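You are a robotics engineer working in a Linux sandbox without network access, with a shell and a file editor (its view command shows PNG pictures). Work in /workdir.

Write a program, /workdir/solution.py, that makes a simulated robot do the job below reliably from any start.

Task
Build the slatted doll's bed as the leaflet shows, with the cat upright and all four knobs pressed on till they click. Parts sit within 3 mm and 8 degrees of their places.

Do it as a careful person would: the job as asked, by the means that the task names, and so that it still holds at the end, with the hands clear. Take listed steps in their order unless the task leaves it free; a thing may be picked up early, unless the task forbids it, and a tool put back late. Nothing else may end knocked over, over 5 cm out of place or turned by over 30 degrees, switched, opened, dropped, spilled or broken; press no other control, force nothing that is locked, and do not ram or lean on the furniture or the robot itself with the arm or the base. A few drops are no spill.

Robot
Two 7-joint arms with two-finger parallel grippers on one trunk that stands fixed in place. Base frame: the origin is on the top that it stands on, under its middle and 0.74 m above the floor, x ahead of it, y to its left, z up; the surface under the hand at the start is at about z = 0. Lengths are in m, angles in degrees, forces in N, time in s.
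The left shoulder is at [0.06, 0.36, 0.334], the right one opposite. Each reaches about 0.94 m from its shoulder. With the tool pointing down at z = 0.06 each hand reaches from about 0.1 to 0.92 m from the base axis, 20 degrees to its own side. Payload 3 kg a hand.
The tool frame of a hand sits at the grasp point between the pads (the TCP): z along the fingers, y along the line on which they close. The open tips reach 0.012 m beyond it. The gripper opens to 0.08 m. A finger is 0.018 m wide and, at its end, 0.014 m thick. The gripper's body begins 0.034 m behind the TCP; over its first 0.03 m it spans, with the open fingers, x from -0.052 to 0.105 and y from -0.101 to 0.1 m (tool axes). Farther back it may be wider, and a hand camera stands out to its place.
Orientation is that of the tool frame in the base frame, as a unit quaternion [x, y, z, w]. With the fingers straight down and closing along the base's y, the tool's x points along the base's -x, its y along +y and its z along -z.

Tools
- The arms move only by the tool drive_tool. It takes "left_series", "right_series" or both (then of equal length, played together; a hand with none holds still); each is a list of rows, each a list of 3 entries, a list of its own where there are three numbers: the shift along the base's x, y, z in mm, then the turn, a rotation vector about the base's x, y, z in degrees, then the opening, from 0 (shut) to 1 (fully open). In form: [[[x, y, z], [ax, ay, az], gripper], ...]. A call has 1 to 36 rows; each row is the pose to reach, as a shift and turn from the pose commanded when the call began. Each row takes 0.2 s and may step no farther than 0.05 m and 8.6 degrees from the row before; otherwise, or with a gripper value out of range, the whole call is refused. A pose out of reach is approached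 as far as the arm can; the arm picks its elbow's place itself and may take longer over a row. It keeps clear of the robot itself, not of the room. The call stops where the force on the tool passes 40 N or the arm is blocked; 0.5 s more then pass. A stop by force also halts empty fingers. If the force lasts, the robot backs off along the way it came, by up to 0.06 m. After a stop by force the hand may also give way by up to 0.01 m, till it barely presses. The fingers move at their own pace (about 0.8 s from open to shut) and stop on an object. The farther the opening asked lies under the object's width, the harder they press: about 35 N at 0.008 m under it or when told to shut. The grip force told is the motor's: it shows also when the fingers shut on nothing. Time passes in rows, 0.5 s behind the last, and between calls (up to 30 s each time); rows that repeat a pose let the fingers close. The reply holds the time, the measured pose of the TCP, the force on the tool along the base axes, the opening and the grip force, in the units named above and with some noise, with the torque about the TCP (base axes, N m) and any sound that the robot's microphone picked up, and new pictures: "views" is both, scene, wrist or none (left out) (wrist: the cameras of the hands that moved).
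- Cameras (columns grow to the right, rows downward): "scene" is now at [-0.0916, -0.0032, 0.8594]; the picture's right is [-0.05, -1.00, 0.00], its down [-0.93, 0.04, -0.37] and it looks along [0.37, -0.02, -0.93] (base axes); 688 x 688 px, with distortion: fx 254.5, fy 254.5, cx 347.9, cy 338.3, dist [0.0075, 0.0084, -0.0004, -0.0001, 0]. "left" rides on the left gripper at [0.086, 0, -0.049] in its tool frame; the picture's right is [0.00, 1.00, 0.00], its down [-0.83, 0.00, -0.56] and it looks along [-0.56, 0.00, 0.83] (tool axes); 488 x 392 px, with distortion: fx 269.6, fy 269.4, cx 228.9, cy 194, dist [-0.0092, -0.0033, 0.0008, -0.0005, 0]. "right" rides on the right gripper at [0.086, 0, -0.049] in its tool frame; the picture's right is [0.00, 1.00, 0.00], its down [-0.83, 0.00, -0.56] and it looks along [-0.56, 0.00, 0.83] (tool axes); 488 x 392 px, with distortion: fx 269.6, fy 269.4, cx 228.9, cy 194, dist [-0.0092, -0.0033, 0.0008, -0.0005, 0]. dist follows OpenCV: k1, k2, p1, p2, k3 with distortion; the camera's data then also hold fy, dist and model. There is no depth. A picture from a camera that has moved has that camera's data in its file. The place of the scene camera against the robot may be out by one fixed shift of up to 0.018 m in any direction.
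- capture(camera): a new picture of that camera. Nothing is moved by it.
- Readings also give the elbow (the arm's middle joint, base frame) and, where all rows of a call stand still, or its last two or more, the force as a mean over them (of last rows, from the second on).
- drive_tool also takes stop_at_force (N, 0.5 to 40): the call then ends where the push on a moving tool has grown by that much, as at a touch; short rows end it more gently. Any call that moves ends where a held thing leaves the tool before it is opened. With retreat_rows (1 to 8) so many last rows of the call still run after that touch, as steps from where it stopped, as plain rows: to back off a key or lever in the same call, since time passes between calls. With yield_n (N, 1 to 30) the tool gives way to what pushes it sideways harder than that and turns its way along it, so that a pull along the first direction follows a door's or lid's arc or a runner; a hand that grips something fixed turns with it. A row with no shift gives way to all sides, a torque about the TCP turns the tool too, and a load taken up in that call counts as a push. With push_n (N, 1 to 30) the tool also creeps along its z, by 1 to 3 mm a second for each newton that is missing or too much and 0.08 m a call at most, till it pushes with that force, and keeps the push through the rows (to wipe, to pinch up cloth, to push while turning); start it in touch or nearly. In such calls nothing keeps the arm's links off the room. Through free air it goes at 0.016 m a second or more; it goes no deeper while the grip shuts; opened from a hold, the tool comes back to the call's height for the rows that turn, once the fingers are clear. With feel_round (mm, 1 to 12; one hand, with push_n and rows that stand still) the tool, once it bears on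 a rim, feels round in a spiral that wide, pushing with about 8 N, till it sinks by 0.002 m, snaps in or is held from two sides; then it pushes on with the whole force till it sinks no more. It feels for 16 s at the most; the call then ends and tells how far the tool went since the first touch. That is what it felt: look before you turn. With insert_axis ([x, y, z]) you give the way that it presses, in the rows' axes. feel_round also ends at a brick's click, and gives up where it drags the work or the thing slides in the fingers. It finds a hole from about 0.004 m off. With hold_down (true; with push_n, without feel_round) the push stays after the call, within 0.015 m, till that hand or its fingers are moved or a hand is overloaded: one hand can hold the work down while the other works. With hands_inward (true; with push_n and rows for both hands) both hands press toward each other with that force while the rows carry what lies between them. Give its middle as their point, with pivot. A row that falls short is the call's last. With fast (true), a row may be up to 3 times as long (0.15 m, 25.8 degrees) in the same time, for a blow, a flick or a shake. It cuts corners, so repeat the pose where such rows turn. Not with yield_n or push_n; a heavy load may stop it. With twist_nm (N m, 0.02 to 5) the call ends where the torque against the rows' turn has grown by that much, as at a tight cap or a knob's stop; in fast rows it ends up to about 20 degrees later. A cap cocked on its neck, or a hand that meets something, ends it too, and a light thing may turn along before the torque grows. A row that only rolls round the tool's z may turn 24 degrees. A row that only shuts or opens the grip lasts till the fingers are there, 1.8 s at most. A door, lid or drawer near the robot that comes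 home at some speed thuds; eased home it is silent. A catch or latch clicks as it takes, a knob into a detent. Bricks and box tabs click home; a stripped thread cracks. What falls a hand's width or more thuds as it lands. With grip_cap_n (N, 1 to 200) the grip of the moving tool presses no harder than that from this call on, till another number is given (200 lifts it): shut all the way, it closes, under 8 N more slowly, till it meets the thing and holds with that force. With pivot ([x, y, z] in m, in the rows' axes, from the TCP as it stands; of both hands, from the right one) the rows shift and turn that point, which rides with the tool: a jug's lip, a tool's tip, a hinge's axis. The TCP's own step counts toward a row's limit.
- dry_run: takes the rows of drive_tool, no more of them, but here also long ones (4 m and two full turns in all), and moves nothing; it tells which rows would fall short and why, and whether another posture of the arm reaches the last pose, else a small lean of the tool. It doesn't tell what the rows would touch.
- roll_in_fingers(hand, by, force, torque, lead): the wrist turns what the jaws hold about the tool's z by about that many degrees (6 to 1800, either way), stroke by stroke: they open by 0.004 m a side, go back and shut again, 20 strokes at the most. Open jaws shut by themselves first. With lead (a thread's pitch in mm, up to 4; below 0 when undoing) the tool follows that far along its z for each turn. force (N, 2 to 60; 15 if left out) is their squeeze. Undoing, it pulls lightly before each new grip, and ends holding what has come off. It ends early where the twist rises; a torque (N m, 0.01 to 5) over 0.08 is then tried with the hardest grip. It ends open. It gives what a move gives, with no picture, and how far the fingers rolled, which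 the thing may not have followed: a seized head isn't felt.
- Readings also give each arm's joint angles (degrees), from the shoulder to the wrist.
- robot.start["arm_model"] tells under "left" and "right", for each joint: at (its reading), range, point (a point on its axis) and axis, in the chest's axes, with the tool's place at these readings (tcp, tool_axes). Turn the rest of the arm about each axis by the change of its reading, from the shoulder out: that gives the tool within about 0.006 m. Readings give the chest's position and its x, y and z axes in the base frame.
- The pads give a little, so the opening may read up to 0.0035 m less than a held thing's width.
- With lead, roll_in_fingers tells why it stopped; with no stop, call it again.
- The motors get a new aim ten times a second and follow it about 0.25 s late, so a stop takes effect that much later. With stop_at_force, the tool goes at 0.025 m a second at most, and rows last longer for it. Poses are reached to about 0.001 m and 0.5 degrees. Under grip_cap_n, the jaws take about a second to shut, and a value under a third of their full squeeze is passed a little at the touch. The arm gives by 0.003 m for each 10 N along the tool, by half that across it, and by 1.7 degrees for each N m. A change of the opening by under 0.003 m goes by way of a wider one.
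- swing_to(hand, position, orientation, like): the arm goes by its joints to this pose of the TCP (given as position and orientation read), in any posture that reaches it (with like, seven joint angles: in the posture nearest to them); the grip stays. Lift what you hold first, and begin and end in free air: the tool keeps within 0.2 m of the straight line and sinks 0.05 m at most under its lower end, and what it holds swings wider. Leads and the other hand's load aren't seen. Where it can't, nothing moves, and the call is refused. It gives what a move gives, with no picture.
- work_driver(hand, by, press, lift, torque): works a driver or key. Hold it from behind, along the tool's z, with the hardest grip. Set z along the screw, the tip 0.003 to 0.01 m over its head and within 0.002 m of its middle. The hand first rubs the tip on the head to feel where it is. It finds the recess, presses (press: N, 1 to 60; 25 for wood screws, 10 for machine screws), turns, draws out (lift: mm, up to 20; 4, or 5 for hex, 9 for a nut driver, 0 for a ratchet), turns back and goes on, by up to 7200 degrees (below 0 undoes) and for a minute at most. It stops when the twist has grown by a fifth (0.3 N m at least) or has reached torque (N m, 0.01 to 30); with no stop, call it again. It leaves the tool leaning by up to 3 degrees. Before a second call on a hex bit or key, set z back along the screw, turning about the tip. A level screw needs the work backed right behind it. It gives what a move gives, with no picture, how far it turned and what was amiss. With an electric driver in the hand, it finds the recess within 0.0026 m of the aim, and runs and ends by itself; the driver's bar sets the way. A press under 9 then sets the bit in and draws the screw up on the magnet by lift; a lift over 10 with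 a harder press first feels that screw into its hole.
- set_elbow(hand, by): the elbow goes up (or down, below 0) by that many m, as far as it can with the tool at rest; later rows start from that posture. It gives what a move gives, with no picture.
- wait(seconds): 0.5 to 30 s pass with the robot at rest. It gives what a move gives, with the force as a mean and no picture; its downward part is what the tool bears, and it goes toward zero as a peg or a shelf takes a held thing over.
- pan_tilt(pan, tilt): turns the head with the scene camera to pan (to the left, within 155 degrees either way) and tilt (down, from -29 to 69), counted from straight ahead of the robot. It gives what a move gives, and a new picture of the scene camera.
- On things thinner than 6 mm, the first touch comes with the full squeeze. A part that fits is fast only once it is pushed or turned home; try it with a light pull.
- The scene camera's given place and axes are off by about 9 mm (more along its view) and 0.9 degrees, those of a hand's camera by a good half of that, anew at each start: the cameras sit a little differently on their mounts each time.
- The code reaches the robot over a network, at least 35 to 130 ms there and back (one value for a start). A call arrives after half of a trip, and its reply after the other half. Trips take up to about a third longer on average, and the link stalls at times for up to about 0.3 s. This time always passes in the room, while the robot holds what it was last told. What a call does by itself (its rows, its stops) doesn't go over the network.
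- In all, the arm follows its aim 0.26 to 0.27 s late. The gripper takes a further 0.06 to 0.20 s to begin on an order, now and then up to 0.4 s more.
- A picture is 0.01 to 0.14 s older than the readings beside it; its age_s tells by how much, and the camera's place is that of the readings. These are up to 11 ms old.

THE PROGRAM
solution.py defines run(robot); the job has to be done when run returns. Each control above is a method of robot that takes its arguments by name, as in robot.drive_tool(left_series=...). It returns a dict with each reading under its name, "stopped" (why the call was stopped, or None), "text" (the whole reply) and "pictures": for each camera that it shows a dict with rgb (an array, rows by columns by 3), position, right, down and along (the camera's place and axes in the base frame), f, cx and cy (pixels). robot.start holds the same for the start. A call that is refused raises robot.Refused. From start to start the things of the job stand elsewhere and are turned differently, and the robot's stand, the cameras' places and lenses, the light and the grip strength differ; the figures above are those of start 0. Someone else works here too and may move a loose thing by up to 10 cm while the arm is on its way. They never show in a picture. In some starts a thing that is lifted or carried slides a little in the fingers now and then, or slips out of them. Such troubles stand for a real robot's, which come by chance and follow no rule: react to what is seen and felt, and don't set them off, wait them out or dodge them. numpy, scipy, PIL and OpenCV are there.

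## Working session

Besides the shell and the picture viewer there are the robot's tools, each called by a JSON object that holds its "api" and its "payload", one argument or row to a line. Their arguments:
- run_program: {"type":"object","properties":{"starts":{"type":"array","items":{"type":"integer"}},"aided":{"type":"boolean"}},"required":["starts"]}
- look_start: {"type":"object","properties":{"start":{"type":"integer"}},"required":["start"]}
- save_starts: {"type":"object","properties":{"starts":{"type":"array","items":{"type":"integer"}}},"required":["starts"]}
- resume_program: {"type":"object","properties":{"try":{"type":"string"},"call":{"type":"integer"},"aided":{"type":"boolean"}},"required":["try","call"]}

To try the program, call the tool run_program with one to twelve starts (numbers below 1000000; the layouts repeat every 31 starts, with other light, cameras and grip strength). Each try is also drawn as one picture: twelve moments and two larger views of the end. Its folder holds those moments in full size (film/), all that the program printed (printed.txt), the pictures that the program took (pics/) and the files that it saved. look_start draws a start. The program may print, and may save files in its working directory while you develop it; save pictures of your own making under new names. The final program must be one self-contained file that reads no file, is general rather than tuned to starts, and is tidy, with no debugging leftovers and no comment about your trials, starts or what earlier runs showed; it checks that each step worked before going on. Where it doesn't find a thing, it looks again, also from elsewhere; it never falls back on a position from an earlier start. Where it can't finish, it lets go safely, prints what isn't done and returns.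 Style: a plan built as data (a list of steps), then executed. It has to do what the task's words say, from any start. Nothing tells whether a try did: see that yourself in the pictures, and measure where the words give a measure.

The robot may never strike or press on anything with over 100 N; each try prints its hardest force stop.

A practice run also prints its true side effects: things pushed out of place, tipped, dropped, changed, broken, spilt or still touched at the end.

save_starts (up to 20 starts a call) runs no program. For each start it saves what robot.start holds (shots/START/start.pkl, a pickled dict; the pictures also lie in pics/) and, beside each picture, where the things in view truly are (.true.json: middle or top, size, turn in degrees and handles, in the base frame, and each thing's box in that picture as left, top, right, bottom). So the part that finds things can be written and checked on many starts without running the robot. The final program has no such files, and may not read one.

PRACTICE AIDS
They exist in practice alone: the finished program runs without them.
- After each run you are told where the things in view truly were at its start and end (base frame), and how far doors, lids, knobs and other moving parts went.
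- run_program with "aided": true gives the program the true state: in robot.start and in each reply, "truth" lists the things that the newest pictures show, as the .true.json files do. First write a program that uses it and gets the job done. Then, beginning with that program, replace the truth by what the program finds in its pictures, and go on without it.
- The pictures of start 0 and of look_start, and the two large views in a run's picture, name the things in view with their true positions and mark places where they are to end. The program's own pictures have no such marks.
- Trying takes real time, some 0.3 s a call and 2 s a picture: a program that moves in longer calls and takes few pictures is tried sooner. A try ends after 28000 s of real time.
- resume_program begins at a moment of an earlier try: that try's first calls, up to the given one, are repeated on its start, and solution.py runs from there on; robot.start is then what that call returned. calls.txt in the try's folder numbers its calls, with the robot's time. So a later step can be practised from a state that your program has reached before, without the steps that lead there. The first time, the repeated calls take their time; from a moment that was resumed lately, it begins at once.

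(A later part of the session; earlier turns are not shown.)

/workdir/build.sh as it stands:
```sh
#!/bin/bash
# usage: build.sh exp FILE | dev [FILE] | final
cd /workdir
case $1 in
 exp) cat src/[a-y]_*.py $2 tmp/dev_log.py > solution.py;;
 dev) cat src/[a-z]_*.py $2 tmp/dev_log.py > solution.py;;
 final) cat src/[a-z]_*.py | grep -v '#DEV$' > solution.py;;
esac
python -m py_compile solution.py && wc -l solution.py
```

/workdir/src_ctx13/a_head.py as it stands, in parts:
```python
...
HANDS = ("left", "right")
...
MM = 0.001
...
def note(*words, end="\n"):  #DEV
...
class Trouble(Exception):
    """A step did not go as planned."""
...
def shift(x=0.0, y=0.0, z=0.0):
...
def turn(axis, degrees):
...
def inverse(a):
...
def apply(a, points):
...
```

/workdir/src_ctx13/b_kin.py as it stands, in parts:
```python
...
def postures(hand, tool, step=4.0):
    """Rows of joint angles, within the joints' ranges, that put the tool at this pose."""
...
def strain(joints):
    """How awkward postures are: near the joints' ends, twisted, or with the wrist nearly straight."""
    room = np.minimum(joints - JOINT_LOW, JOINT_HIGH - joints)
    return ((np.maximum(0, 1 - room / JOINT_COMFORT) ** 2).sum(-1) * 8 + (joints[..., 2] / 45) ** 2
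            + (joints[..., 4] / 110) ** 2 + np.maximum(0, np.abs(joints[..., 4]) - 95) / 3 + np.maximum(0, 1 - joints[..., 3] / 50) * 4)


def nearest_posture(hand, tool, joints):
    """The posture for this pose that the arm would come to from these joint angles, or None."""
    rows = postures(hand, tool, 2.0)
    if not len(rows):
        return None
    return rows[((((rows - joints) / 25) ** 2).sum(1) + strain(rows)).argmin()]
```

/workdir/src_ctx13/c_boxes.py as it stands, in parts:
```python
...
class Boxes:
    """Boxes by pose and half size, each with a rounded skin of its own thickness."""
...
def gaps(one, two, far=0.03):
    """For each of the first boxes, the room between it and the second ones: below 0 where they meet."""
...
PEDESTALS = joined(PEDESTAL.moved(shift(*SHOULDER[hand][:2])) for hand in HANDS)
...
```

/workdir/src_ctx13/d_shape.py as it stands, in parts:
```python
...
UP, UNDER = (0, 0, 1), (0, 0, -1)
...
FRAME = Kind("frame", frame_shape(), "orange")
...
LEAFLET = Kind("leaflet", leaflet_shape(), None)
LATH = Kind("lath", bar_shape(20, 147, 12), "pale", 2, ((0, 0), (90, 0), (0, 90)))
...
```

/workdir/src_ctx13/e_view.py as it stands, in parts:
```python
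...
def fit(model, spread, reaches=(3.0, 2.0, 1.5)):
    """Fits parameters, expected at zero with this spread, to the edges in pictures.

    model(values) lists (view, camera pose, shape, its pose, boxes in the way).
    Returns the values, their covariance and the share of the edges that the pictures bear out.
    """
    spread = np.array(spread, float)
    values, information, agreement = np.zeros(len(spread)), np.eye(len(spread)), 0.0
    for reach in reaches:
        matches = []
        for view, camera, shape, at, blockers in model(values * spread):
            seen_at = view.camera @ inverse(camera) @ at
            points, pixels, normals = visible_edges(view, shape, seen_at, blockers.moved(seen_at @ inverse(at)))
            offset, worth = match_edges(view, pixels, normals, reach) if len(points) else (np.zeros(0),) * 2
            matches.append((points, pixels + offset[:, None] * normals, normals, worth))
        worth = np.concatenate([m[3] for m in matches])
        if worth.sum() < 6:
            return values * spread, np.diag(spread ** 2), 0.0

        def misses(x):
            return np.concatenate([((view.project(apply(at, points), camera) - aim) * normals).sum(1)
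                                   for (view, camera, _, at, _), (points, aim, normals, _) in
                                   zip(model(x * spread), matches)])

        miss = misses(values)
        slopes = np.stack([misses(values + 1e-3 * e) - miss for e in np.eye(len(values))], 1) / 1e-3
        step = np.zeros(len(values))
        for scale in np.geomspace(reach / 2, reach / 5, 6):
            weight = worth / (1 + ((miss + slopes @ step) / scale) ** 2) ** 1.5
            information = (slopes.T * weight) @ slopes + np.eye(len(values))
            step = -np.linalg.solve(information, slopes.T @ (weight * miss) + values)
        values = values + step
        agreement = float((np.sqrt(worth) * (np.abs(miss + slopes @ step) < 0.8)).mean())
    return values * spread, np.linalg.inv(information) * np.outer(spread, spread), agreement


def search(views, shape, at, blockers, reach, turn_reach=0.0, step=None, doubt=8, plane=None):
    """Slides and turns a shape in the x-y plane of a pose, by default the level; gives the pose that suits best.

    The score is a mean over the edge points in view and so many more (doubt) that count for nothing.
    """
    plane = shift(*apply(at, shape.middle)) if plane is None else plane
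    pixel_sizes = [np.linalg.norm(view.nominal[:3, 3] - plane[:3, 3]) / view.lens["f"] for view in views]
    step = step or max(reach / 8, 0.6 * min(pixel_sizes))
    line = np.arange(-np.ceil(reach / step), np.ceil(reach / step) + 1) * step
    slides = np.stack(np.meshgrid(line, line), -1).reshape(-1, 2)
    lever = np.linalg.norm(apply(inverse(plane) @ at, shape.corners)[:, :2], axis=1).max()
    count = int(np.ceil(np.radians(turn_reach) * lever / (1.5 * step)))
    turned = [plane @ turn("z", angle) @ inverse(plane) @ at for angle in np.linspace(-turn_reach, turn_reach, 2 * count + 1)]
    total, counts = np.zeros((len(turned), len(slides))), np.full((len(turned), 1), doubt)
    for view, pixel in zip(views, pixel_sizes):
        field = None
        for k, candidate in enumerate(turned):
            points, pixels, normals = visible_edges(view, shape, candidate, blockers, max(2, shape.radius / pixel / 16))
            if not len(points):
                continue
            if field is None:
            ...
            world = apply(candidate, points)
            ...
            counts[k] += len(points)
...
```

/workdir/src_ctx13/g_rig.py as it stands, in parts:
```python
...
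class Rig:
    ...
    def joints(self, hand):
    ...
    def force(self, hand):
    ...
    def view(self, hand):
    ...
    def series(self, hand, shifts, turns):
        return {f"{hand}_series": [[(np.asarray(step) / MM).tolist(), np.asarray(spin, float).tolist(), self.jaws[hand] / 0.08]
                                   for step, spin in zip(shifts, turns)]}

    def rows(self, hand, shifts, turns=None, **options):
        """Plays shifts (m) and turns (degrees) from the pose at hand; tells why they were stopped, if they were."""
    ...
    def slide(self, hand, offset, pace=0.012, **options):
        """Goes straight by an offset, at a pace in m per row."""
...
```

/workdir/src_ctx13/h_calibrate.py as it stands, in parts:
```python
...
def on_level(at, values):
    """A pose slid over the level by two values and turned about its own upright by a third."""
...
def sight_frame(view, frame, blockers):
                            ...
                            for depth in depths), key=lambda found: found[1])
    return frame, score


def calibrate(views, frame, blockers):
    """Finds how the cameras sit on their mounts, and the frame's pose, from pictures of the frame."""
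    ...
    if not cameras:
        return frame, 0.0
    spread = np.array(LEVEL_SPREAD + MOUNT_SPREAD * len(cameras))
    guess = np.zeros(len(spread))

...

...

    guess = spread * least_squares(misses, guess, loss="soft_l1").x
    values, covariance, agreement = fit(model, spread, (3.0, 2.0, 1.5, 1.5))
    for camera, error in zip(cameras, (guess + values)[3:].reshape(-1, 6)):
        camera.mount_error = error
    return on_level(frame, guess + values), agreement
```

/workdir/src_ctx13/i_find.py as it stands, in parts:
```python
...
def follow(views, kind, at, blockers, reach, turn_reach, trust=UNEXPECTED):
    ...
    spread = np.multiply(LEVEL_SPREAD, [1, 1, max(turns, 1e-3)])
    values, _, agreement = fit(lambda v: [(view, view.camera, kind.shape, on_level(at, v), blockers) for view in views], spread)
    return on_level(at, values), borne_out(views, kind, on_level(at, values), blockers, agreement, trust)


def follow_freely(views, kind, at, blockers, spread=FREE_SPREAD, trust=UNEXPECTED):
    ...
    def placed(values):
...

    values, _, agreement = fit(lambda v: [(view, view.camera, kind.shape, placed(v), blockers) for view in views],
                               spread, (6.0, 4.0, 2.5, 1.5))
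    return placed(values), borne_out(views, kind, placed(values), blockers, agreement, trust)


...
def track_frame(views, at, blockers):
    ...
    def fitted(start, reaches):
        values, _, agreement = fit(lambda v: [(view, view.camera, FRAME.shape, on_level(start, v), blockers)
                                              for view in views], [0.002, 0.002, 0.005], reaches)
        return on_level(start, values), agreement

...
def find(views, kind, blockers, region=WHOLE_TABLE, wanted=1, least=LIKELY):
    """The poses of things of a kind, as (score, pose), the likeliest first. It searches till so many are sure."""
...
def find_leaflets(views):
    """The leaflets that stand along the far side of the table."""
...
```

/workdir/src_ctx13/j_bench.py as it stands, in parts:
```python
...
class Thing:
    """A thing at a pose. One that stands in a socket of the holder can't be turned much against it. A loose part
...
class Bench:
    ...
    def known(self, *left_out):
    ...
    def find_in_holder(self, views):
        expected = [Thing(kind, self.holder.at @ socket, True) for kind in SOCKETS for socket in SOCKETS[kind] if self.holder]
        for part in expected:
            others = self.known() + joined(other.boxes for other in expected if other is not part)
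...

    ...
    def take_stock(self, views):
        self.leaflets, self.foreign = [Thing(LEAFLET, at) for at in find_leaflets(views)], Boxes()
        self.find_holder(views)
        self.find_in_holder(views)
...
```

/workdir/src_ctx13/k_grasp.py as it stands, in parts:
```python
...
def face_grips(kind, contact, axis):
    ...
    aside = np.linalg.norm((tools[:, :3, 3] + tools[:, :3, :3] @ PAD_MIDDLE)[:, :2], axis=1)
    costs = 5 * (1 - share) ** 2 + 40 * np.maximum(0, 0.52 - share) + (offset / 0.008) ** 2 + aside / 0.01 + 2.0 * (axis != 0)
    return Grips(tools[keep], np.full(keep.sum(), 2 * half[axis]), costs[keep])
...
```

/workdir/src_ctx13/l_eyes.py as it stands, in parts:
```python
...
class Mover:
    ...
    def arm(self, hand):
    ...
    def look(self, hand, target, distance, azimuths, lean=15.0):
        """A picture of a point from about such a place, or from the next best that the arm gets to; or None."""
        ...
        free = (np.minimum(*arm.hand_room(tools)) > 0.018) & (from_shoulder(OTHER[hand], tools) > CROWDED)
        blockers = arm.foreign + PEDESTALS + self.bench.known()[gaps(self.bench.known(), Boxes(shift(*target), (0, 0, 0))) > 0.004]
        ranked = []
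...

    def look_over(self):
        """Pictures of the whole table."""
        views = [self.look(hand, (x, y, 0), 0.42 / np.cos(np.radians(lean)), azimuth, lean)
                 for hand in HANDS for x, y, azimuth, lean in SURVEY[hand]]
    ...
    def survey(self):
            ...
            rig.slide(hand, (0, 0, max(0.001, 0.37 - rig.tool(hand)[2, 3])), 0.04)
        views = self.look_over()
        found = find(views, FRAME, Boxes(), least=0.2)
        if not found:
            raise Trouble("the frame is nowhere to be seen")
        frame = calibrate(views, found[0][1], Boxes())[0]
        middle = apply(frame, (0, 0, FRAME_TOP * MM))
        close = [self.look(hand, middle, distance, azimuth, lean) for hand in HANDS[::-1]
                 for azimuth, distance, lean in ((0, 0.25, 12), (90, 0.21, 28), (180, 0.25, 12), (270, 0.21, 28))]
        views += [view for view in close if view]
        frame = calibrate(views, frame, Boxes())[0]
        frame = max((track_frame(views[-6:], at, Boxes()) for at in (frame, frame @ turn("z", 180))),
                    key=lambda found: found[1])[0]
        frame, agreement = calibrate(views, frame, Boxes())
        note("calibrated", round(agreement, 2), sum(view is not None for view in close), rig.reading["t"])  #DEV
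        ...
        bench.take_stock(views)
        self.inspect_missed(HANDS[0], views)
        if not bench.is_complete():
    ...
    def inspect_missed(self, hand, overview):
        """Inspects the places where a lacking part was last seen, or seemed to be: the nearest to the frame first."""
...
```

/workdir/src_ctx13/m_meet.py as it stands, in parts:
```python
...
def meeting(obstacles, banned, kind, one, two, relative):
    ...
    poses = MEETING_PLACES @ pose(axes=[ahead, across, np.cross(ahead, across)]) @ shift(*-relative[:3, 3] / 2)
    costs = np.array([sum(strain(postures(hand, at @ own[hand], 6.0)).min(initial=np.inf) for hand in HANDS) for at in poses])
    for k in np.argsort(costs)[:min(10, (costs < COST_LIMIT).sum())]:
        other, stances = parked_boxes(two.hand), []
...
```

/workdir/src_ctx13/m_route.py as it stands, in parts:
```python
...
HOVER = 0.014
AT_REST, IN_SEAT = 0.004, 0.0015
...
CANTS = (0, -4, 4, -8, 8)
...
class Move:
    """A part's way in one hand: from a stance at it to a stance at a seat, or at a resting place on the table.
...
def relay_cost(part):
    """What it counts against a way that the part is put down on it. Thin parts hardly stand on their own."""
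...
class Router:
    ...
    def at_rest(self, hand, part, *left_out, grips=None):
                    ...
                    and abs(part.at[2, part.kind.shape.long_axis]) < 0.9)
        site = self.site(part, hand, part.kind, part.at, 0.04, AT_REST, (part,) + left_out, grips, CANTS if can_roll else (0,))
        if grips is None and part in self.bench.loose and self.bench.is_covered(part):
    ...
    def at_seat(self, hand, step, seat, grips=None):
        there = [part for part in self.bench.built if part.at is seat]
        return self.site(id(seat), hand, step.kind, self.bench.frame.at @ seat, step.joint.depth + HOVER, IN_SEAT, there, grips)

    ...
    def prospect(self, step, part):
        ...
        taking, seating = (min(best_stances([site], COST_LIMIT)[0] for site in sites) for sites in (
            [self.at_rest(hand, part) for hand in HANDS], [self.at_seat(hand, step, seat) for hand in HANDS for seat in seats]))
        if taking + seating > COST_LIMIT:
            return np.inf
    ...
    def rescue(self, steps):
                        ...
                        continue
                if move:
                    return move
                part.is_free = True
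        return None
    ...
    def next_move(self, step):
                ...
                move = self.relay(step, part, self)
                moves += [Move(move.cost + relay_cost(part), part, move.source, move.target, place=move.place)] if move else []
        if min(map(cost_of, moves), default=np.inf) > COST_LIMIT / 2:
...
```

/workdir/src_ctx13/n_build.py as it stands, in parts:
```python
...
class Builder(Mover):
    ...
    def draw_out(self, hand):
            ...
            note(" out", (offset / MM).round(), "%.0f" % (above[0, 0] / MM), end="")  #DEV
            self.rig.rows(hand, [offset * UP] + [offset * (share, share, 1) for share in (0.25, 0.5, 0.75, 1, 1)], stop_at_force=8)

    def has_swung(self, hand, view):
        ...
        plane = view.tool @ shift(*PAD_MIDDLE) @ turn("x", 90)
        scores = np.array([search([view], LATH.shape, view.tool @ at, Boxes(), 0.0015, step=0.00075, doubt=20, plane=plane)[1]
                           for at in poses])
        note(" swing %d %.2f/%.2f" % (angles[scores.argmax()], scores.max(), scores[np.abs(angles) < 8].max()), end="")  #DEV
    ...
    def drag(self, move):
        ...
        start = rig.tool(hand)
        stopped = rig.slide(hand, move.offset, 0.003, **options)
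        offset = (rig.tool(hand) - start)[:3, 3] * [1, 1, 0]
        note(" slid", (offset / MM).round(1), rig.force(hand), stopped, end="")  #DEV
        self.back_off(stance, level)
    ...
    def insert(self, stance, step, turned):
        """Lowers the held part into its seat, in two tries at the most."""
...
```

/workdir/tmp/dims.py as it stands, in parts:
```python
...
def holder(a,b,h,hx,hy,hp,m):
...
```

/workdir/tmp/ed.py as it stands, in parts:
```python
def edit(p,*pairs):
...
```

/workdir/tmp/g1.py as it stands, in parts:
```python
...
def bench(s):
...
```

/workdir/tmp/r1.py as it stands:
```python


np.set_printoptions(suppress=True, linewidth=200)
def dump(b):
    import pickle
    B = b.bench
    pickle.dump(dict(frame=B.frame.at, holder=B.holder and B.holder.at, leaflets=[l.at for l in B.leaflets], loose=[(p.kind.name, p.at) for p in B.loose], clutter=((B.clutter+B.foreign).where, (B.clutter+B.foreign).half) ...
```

```bash
cd /workdir; cat > tmp/e1.py <<'E'
import sys; sys.path.insert(0,'tmp'); from ed import edit
edit('b_kin.py',(("\n\ndef nearest_posture",None),""),
 ("""            + (joints[..., 4] / 110) ** 2 + np.maximum(0, np.abs(joints[..., 4]) - 95) / 3 + np.maximum(0, 1 - joints[..., 3] / 50) * 4)""",
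  """            + (joints[..., 4] / 110) ** 2 + np.maximum(0, np.abs(joints[..., 4]) - 95) / 3
            + np.maximum(0, 1 - joints[..., 3] / 50) * 4)"""))
edit('e_view.py',("Returns the values, their covariance and the share","Returns the values and the share"),
 ("    values, information, agreement = np.zeros(len(spread)), np.eye(len(spread)), 0.0","    values, agreement = np.zeros(len(spread)), 0.0"),
 ("return values * spread, np.diag(spread ** 2), 0.0","return values * spread, 0.0"),
 ("return values * spread, np.linalg.inv(information) * np.outer(spread, spread), agreement","return values * spread, agreement"),
 ("""    turned = [plane @ turn("z", angle) @ inverse(plane) @ at for angle in np.linspace(-turn_reach, turn_reach, 2 * count + 1)]""",
  """    angles = np.linspace(-turn_reach, turn_reach, 2 * count + 1)
    turned = [plane @ turn("z", angle) @ inverse(plane) @ at for angle in angles]"""))
edit('h_calibrate.py',("values, covariance, agreement = fit","values, agreement = fit"),
 ("        return frame, 0.0\n","        return frame\n"),
 ("values, agreement = fit(model, spread, (3.0, 2.0, 1.5, 1.5))","values, agreement = fit(model, spread, (3.0, 2.0, 1.5, 1.5))  #DEV\n    note('agreement', round(agreement, 2), end=' ')  #DEV"),
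 ("    return on_level(frame, guess + values), agreement","    return on_level(frame, guess + values)"))
edit('h_calibrate.py',("    values, agreement = fit(model, spread, (3.0, 2.0, 1.5, 1.5))  #DEV\n    note('agreement', round(agreement, 2), end=' ')  #DEV","    values = fit(model, spread, (3.0, 2.0, 1.5, 1.5))[0]"))
edit('i_find.py',("""    values, _, agreement = fit(lambda v: [(view, view.camera, kind.shape, on_level(at, v), blockers) for view in views], spread)""",
 """    values, agreement = fit(lambda v: [(view, view.camera, kind.shape, on_level(at, v), blockers) for view in views],
                            spread)"""),
 ("""    values, _, agreement = fit(lambda v: [(view, view.camera, kind.shape, placed(v), blockers) for view in views],
                               spread,""","""    values, agreement = fit(lambda v: [(view, view.camera, kind.shape, placed(v), blockers) for view in views],
                            spread,"""),
 ("""        values, _, agreement = fit(lambda v: [(view, view.camera, FRAME.shape, on_level(start, v), blockers)
                                              for view""","""        values, agreement = fit(lambda v: [(view, view.camera, FRAME.shape, on_level(start, v), blockers)
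                                           for view"""))
edit('g_rig.py',("""        return {f"{hand}_series": [[(np.asarray(step) / MM).tolist(), np.asarray(spin, float).tolist(), self.jaws[hand] / 0.08]
                                   for step, spin in zip(shifts, turns)]}""",
"""        rows = zip((np.asarray(shifts) / MM).tolist(), np.asarray(turns, float).tolist())
        return {f"{hand}_series": [[step, spin, self.jaws[hand] / 0.08] for step, spin in rows]}"""))
edit('j_bench.py',("""        expected = [Thing(kind, self.holder.at @ socket, True) for kind in SOCKETS for socket in SOCKETS[kind] if self.holder]""",
"""        expected = [Thing(kind, self.holder.at @ socket, True)
                    for kind in SOCKETS for socket in SOCKETS[kind] if self.holder]"""),
 ("""        self.leaflets, self.foreign = [Thing(LEAFLET, at) for at in find_leaflets(views)], Boxes()
""","""        self.loose, self.missed, self.foreign = [], [], Boxes()
        self.leaflets = [Thing(LEAFLET, at) for at in find_leaflets(views)]
"""))
edit('k_grasp.py',("""    costs = 5 * (1 - share) ** 2 + 40 * np.maximum(0, 0.52 - share) + (offset / 0.008) ** 2 + aside / 0.01 + 2.0 * (axis != 0)""",
"""    costs = (5 * (1 - share) ** 2 + 40 * np.maximum(0, 0.52 - share) + (offset / 0.008) ** 2 + aside / 0.01
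             + 2.0 * (axis != 0))"""))
edit('l_eyes.py',("""        blockers = arm.foreign + PEDESTALS + self.bench.known()[gaps(self.bench.known(), Boxes(shift(*target), (0, 0, 0))) > 0.004]""",
"""        known = self.bench.known()
        blockers = arm.foreign + PEDESTALS + known[gaps(known, Boxes(shift(*target), (0, 0, 0))) > 0.004]"""),
 ("""    def look_over(self):
        \"\"\"Pictures of the whole table.\"\"\"
        views = [self.look(hand, (x, y, 0), 0.42 / np.cos(np.radians(lean)), azimuth, lean)""",
  """    def look_over(self, aside=0.0):
        \"\"\"Pictures of the whole table, from the usual sides or so many degrees aside.\"\"\"
        views = [self.look(hand, (x, y, 0), 0.42 / np.cos(np.radians(lean)), azimuth + aside, lean)"""),
 (("""        views = self.look_over()
        found = find(views, FRAME""","        middle = apply(frame"),
  """        views = self.look_over()
        found = find(views, FRAME, Boxes(), least=0.2)
        if not found:
            views += self.look_over(50.0)
            found = find(views, FRAME, Boxes(), least=0.2)
        if not found:
            raise Trouble("the frame is nowhere to be seen")
        frame = calibrate(views, found[0][1], Boxes())
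"""),
 ("        frame = calibrate(views, frame, Boxes())[0]\n","        frame = calibrate(views, frame, Boxes())\n"),
 (("        frame, agreement = calibrate","        self.inspect_missed(HANDS[0], views)"),
  """        bench.frame = Thing(FRAME, calibrate(views, frame, Boxes()))
        note("calibrated", sum(view is not None for view in close), rig.reading["t"])  #DEV
        bench.take_stock(views)
        if not bench.holder:
            bench.take_stock(views + self.look_over(50.0))
"""))
edit('m_meet.py',("""    costs = np.array([sum(strain(postures(hand, at @ own[hand], 6.0)).min(initial=np.inf) for hand in HANDS) for at in poses])""",
"""    costs = np.array([sum(strain(postures(hand, at @ own[hand], 6.0)).min(initial=np.inf) for hand in HANDS)
                      for at in poses])"""))
edit('m_route.py',("""        site = self.site(part, hand, part.kind, part.at, 0.04, AT_REST, (part,) + left_out, grips, CANTS if can_roll else (0,))""",
"""        cants = CANTS if can_roll else (0,)
        site = self.site(part, hand, part.kind, part.at, 0.04, AT_REST, (part,) + left_out, grips, cants)"""),
("""        return self.site(id(seat), hand, step.kind, self.bench.frame.at @ seat, step.joint.depth + HOVER, IN_SEAT, there, grips)""",
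"""        rise = step.joint.depth + HOVER
        return self.site(id(seat), hand, step.kind, self.bench.frame.at @ seat, rise, IN_SEAT, there, grips)"""),
("""            [self.at_rest(hand, part) for hand in HANDS], [self.at_seat(hand, step, seat) for hand in HANDS for seat in seats]))""",
"""            [self.at_rest(hand, part) for hand in HANDS],
            [self.at_seat(hand, step, seat) for hand in HANDS for seat in seats]))"""),
("""                moves += [Move(move.cost + relay_cost(part), part, move.source, move.target, place=move.place)] if move else []""",
"""                if move:
                    move.cost += relay_cost(part)
                    moves.append(move)"""))
edit('n_build.py',("""            self.rig.rows(hand, [offset * UP] + [offset * (share, share, 1) for share in (0.25, 0.5, 0.75, 1, 1)], stop_at_force=8)""",
"""            self.rig.rows(hand, [offset * (share, share, 1) for share in (0, 0.25, 0.5, 0.75, 1, 1)], stop_at_force=8)"""),
("""        scores = np.array([search([view], LATH.shape, view.tool @ at, Boxes(), 0.0015, step=0.00075, doubt=20, plane=plane)[1]
                           for at in poses])""",
"""        scores = np.array([search([view], LATH.shape, view.tool @ at, Boxes(), 0.0015, step=0.00075, doubt=20,
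                                  plane=plane)[1] for at in poses])"""),
("        stopped = rig.slide(hand, move.offset, 0.003, **options)\n","        rig.slide(hand, move.offset, 0.003, **options)\n"),
("rig.force(hand), stopped, end","rig.force(hand), rig.reading['stopped'], end"))
E
python tmp/e1.py && ./build.sh final && python tmp/unused.py; tail -5 src/b_kin.py; grep -n "calibrate(" src/*.py; cat tmp/q6a.txt tmp/q6b.txt
```

```text
2777 solution.py
unused attr set()
undefined set()
long []
    """How awkward postures are: near the joints' ends, twisted, or with the wrist nearly straight."""
    room = np.minimum(joints - JOINT_LOW, JOINT_HIGH - joints)
    return ((np.maximum(0, 1 - room / JOINT_COMFORT) ** 2).sum(-1) * 8 + (joints[..., 2] / 45) ** 2
            + (joints[..., 4] / 110) ** 2 + np.maximum(0, np.abs(joints[..., 4]) - 95) / 3
            + np.maximum(0, 1 - joints[..., 3] / 50) * 4)
src/h_calibrate.py:23:def calibrate(views, frame, blockers):
src/l_eyes.py:113:        frame = calibrate(views, found[0][1], Boxes())
src/l_eyes.py:118:        frame = calibrate(views, frame, Boxes())
src/l_eyes.py:121:        bench.frame = Thing(FRAME, calibrate(views, frame, Boxes()))
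38/16638 press the ball knobs on at the head
     None None  92
38/16606/160 lay the laths in the frame
     lath (4.7, 'seat', ('right', 15), 15)  21
38/16606 stand the short posts at the foot
     ball knob (3.6, ('rest', array([ 0.465, -0.025,  0.017]), array([0., 0., 1.])), ('right', 15), 15)  106
37/15788 lay the laths in the frame
     short post (0.3, ('rest', array([ 0.39 , -0.2  ,  0.043]), array([0., 0., 1.])), ('right', 0), 0)  85
     frame ('drag', 'frame', array([-0.169, -0.141,  0.   ]), np.float64(10.621237563402552))  47
     lath (2.5, 'seat', ('left', 1), 0)  0
37/15888 stand the cat panel between them
     None None  16
```

```bash
cd /workdir; pkill -f q6.py; ./build.sh dev tmp/r1.py
```

```text
2854 solution.py
```

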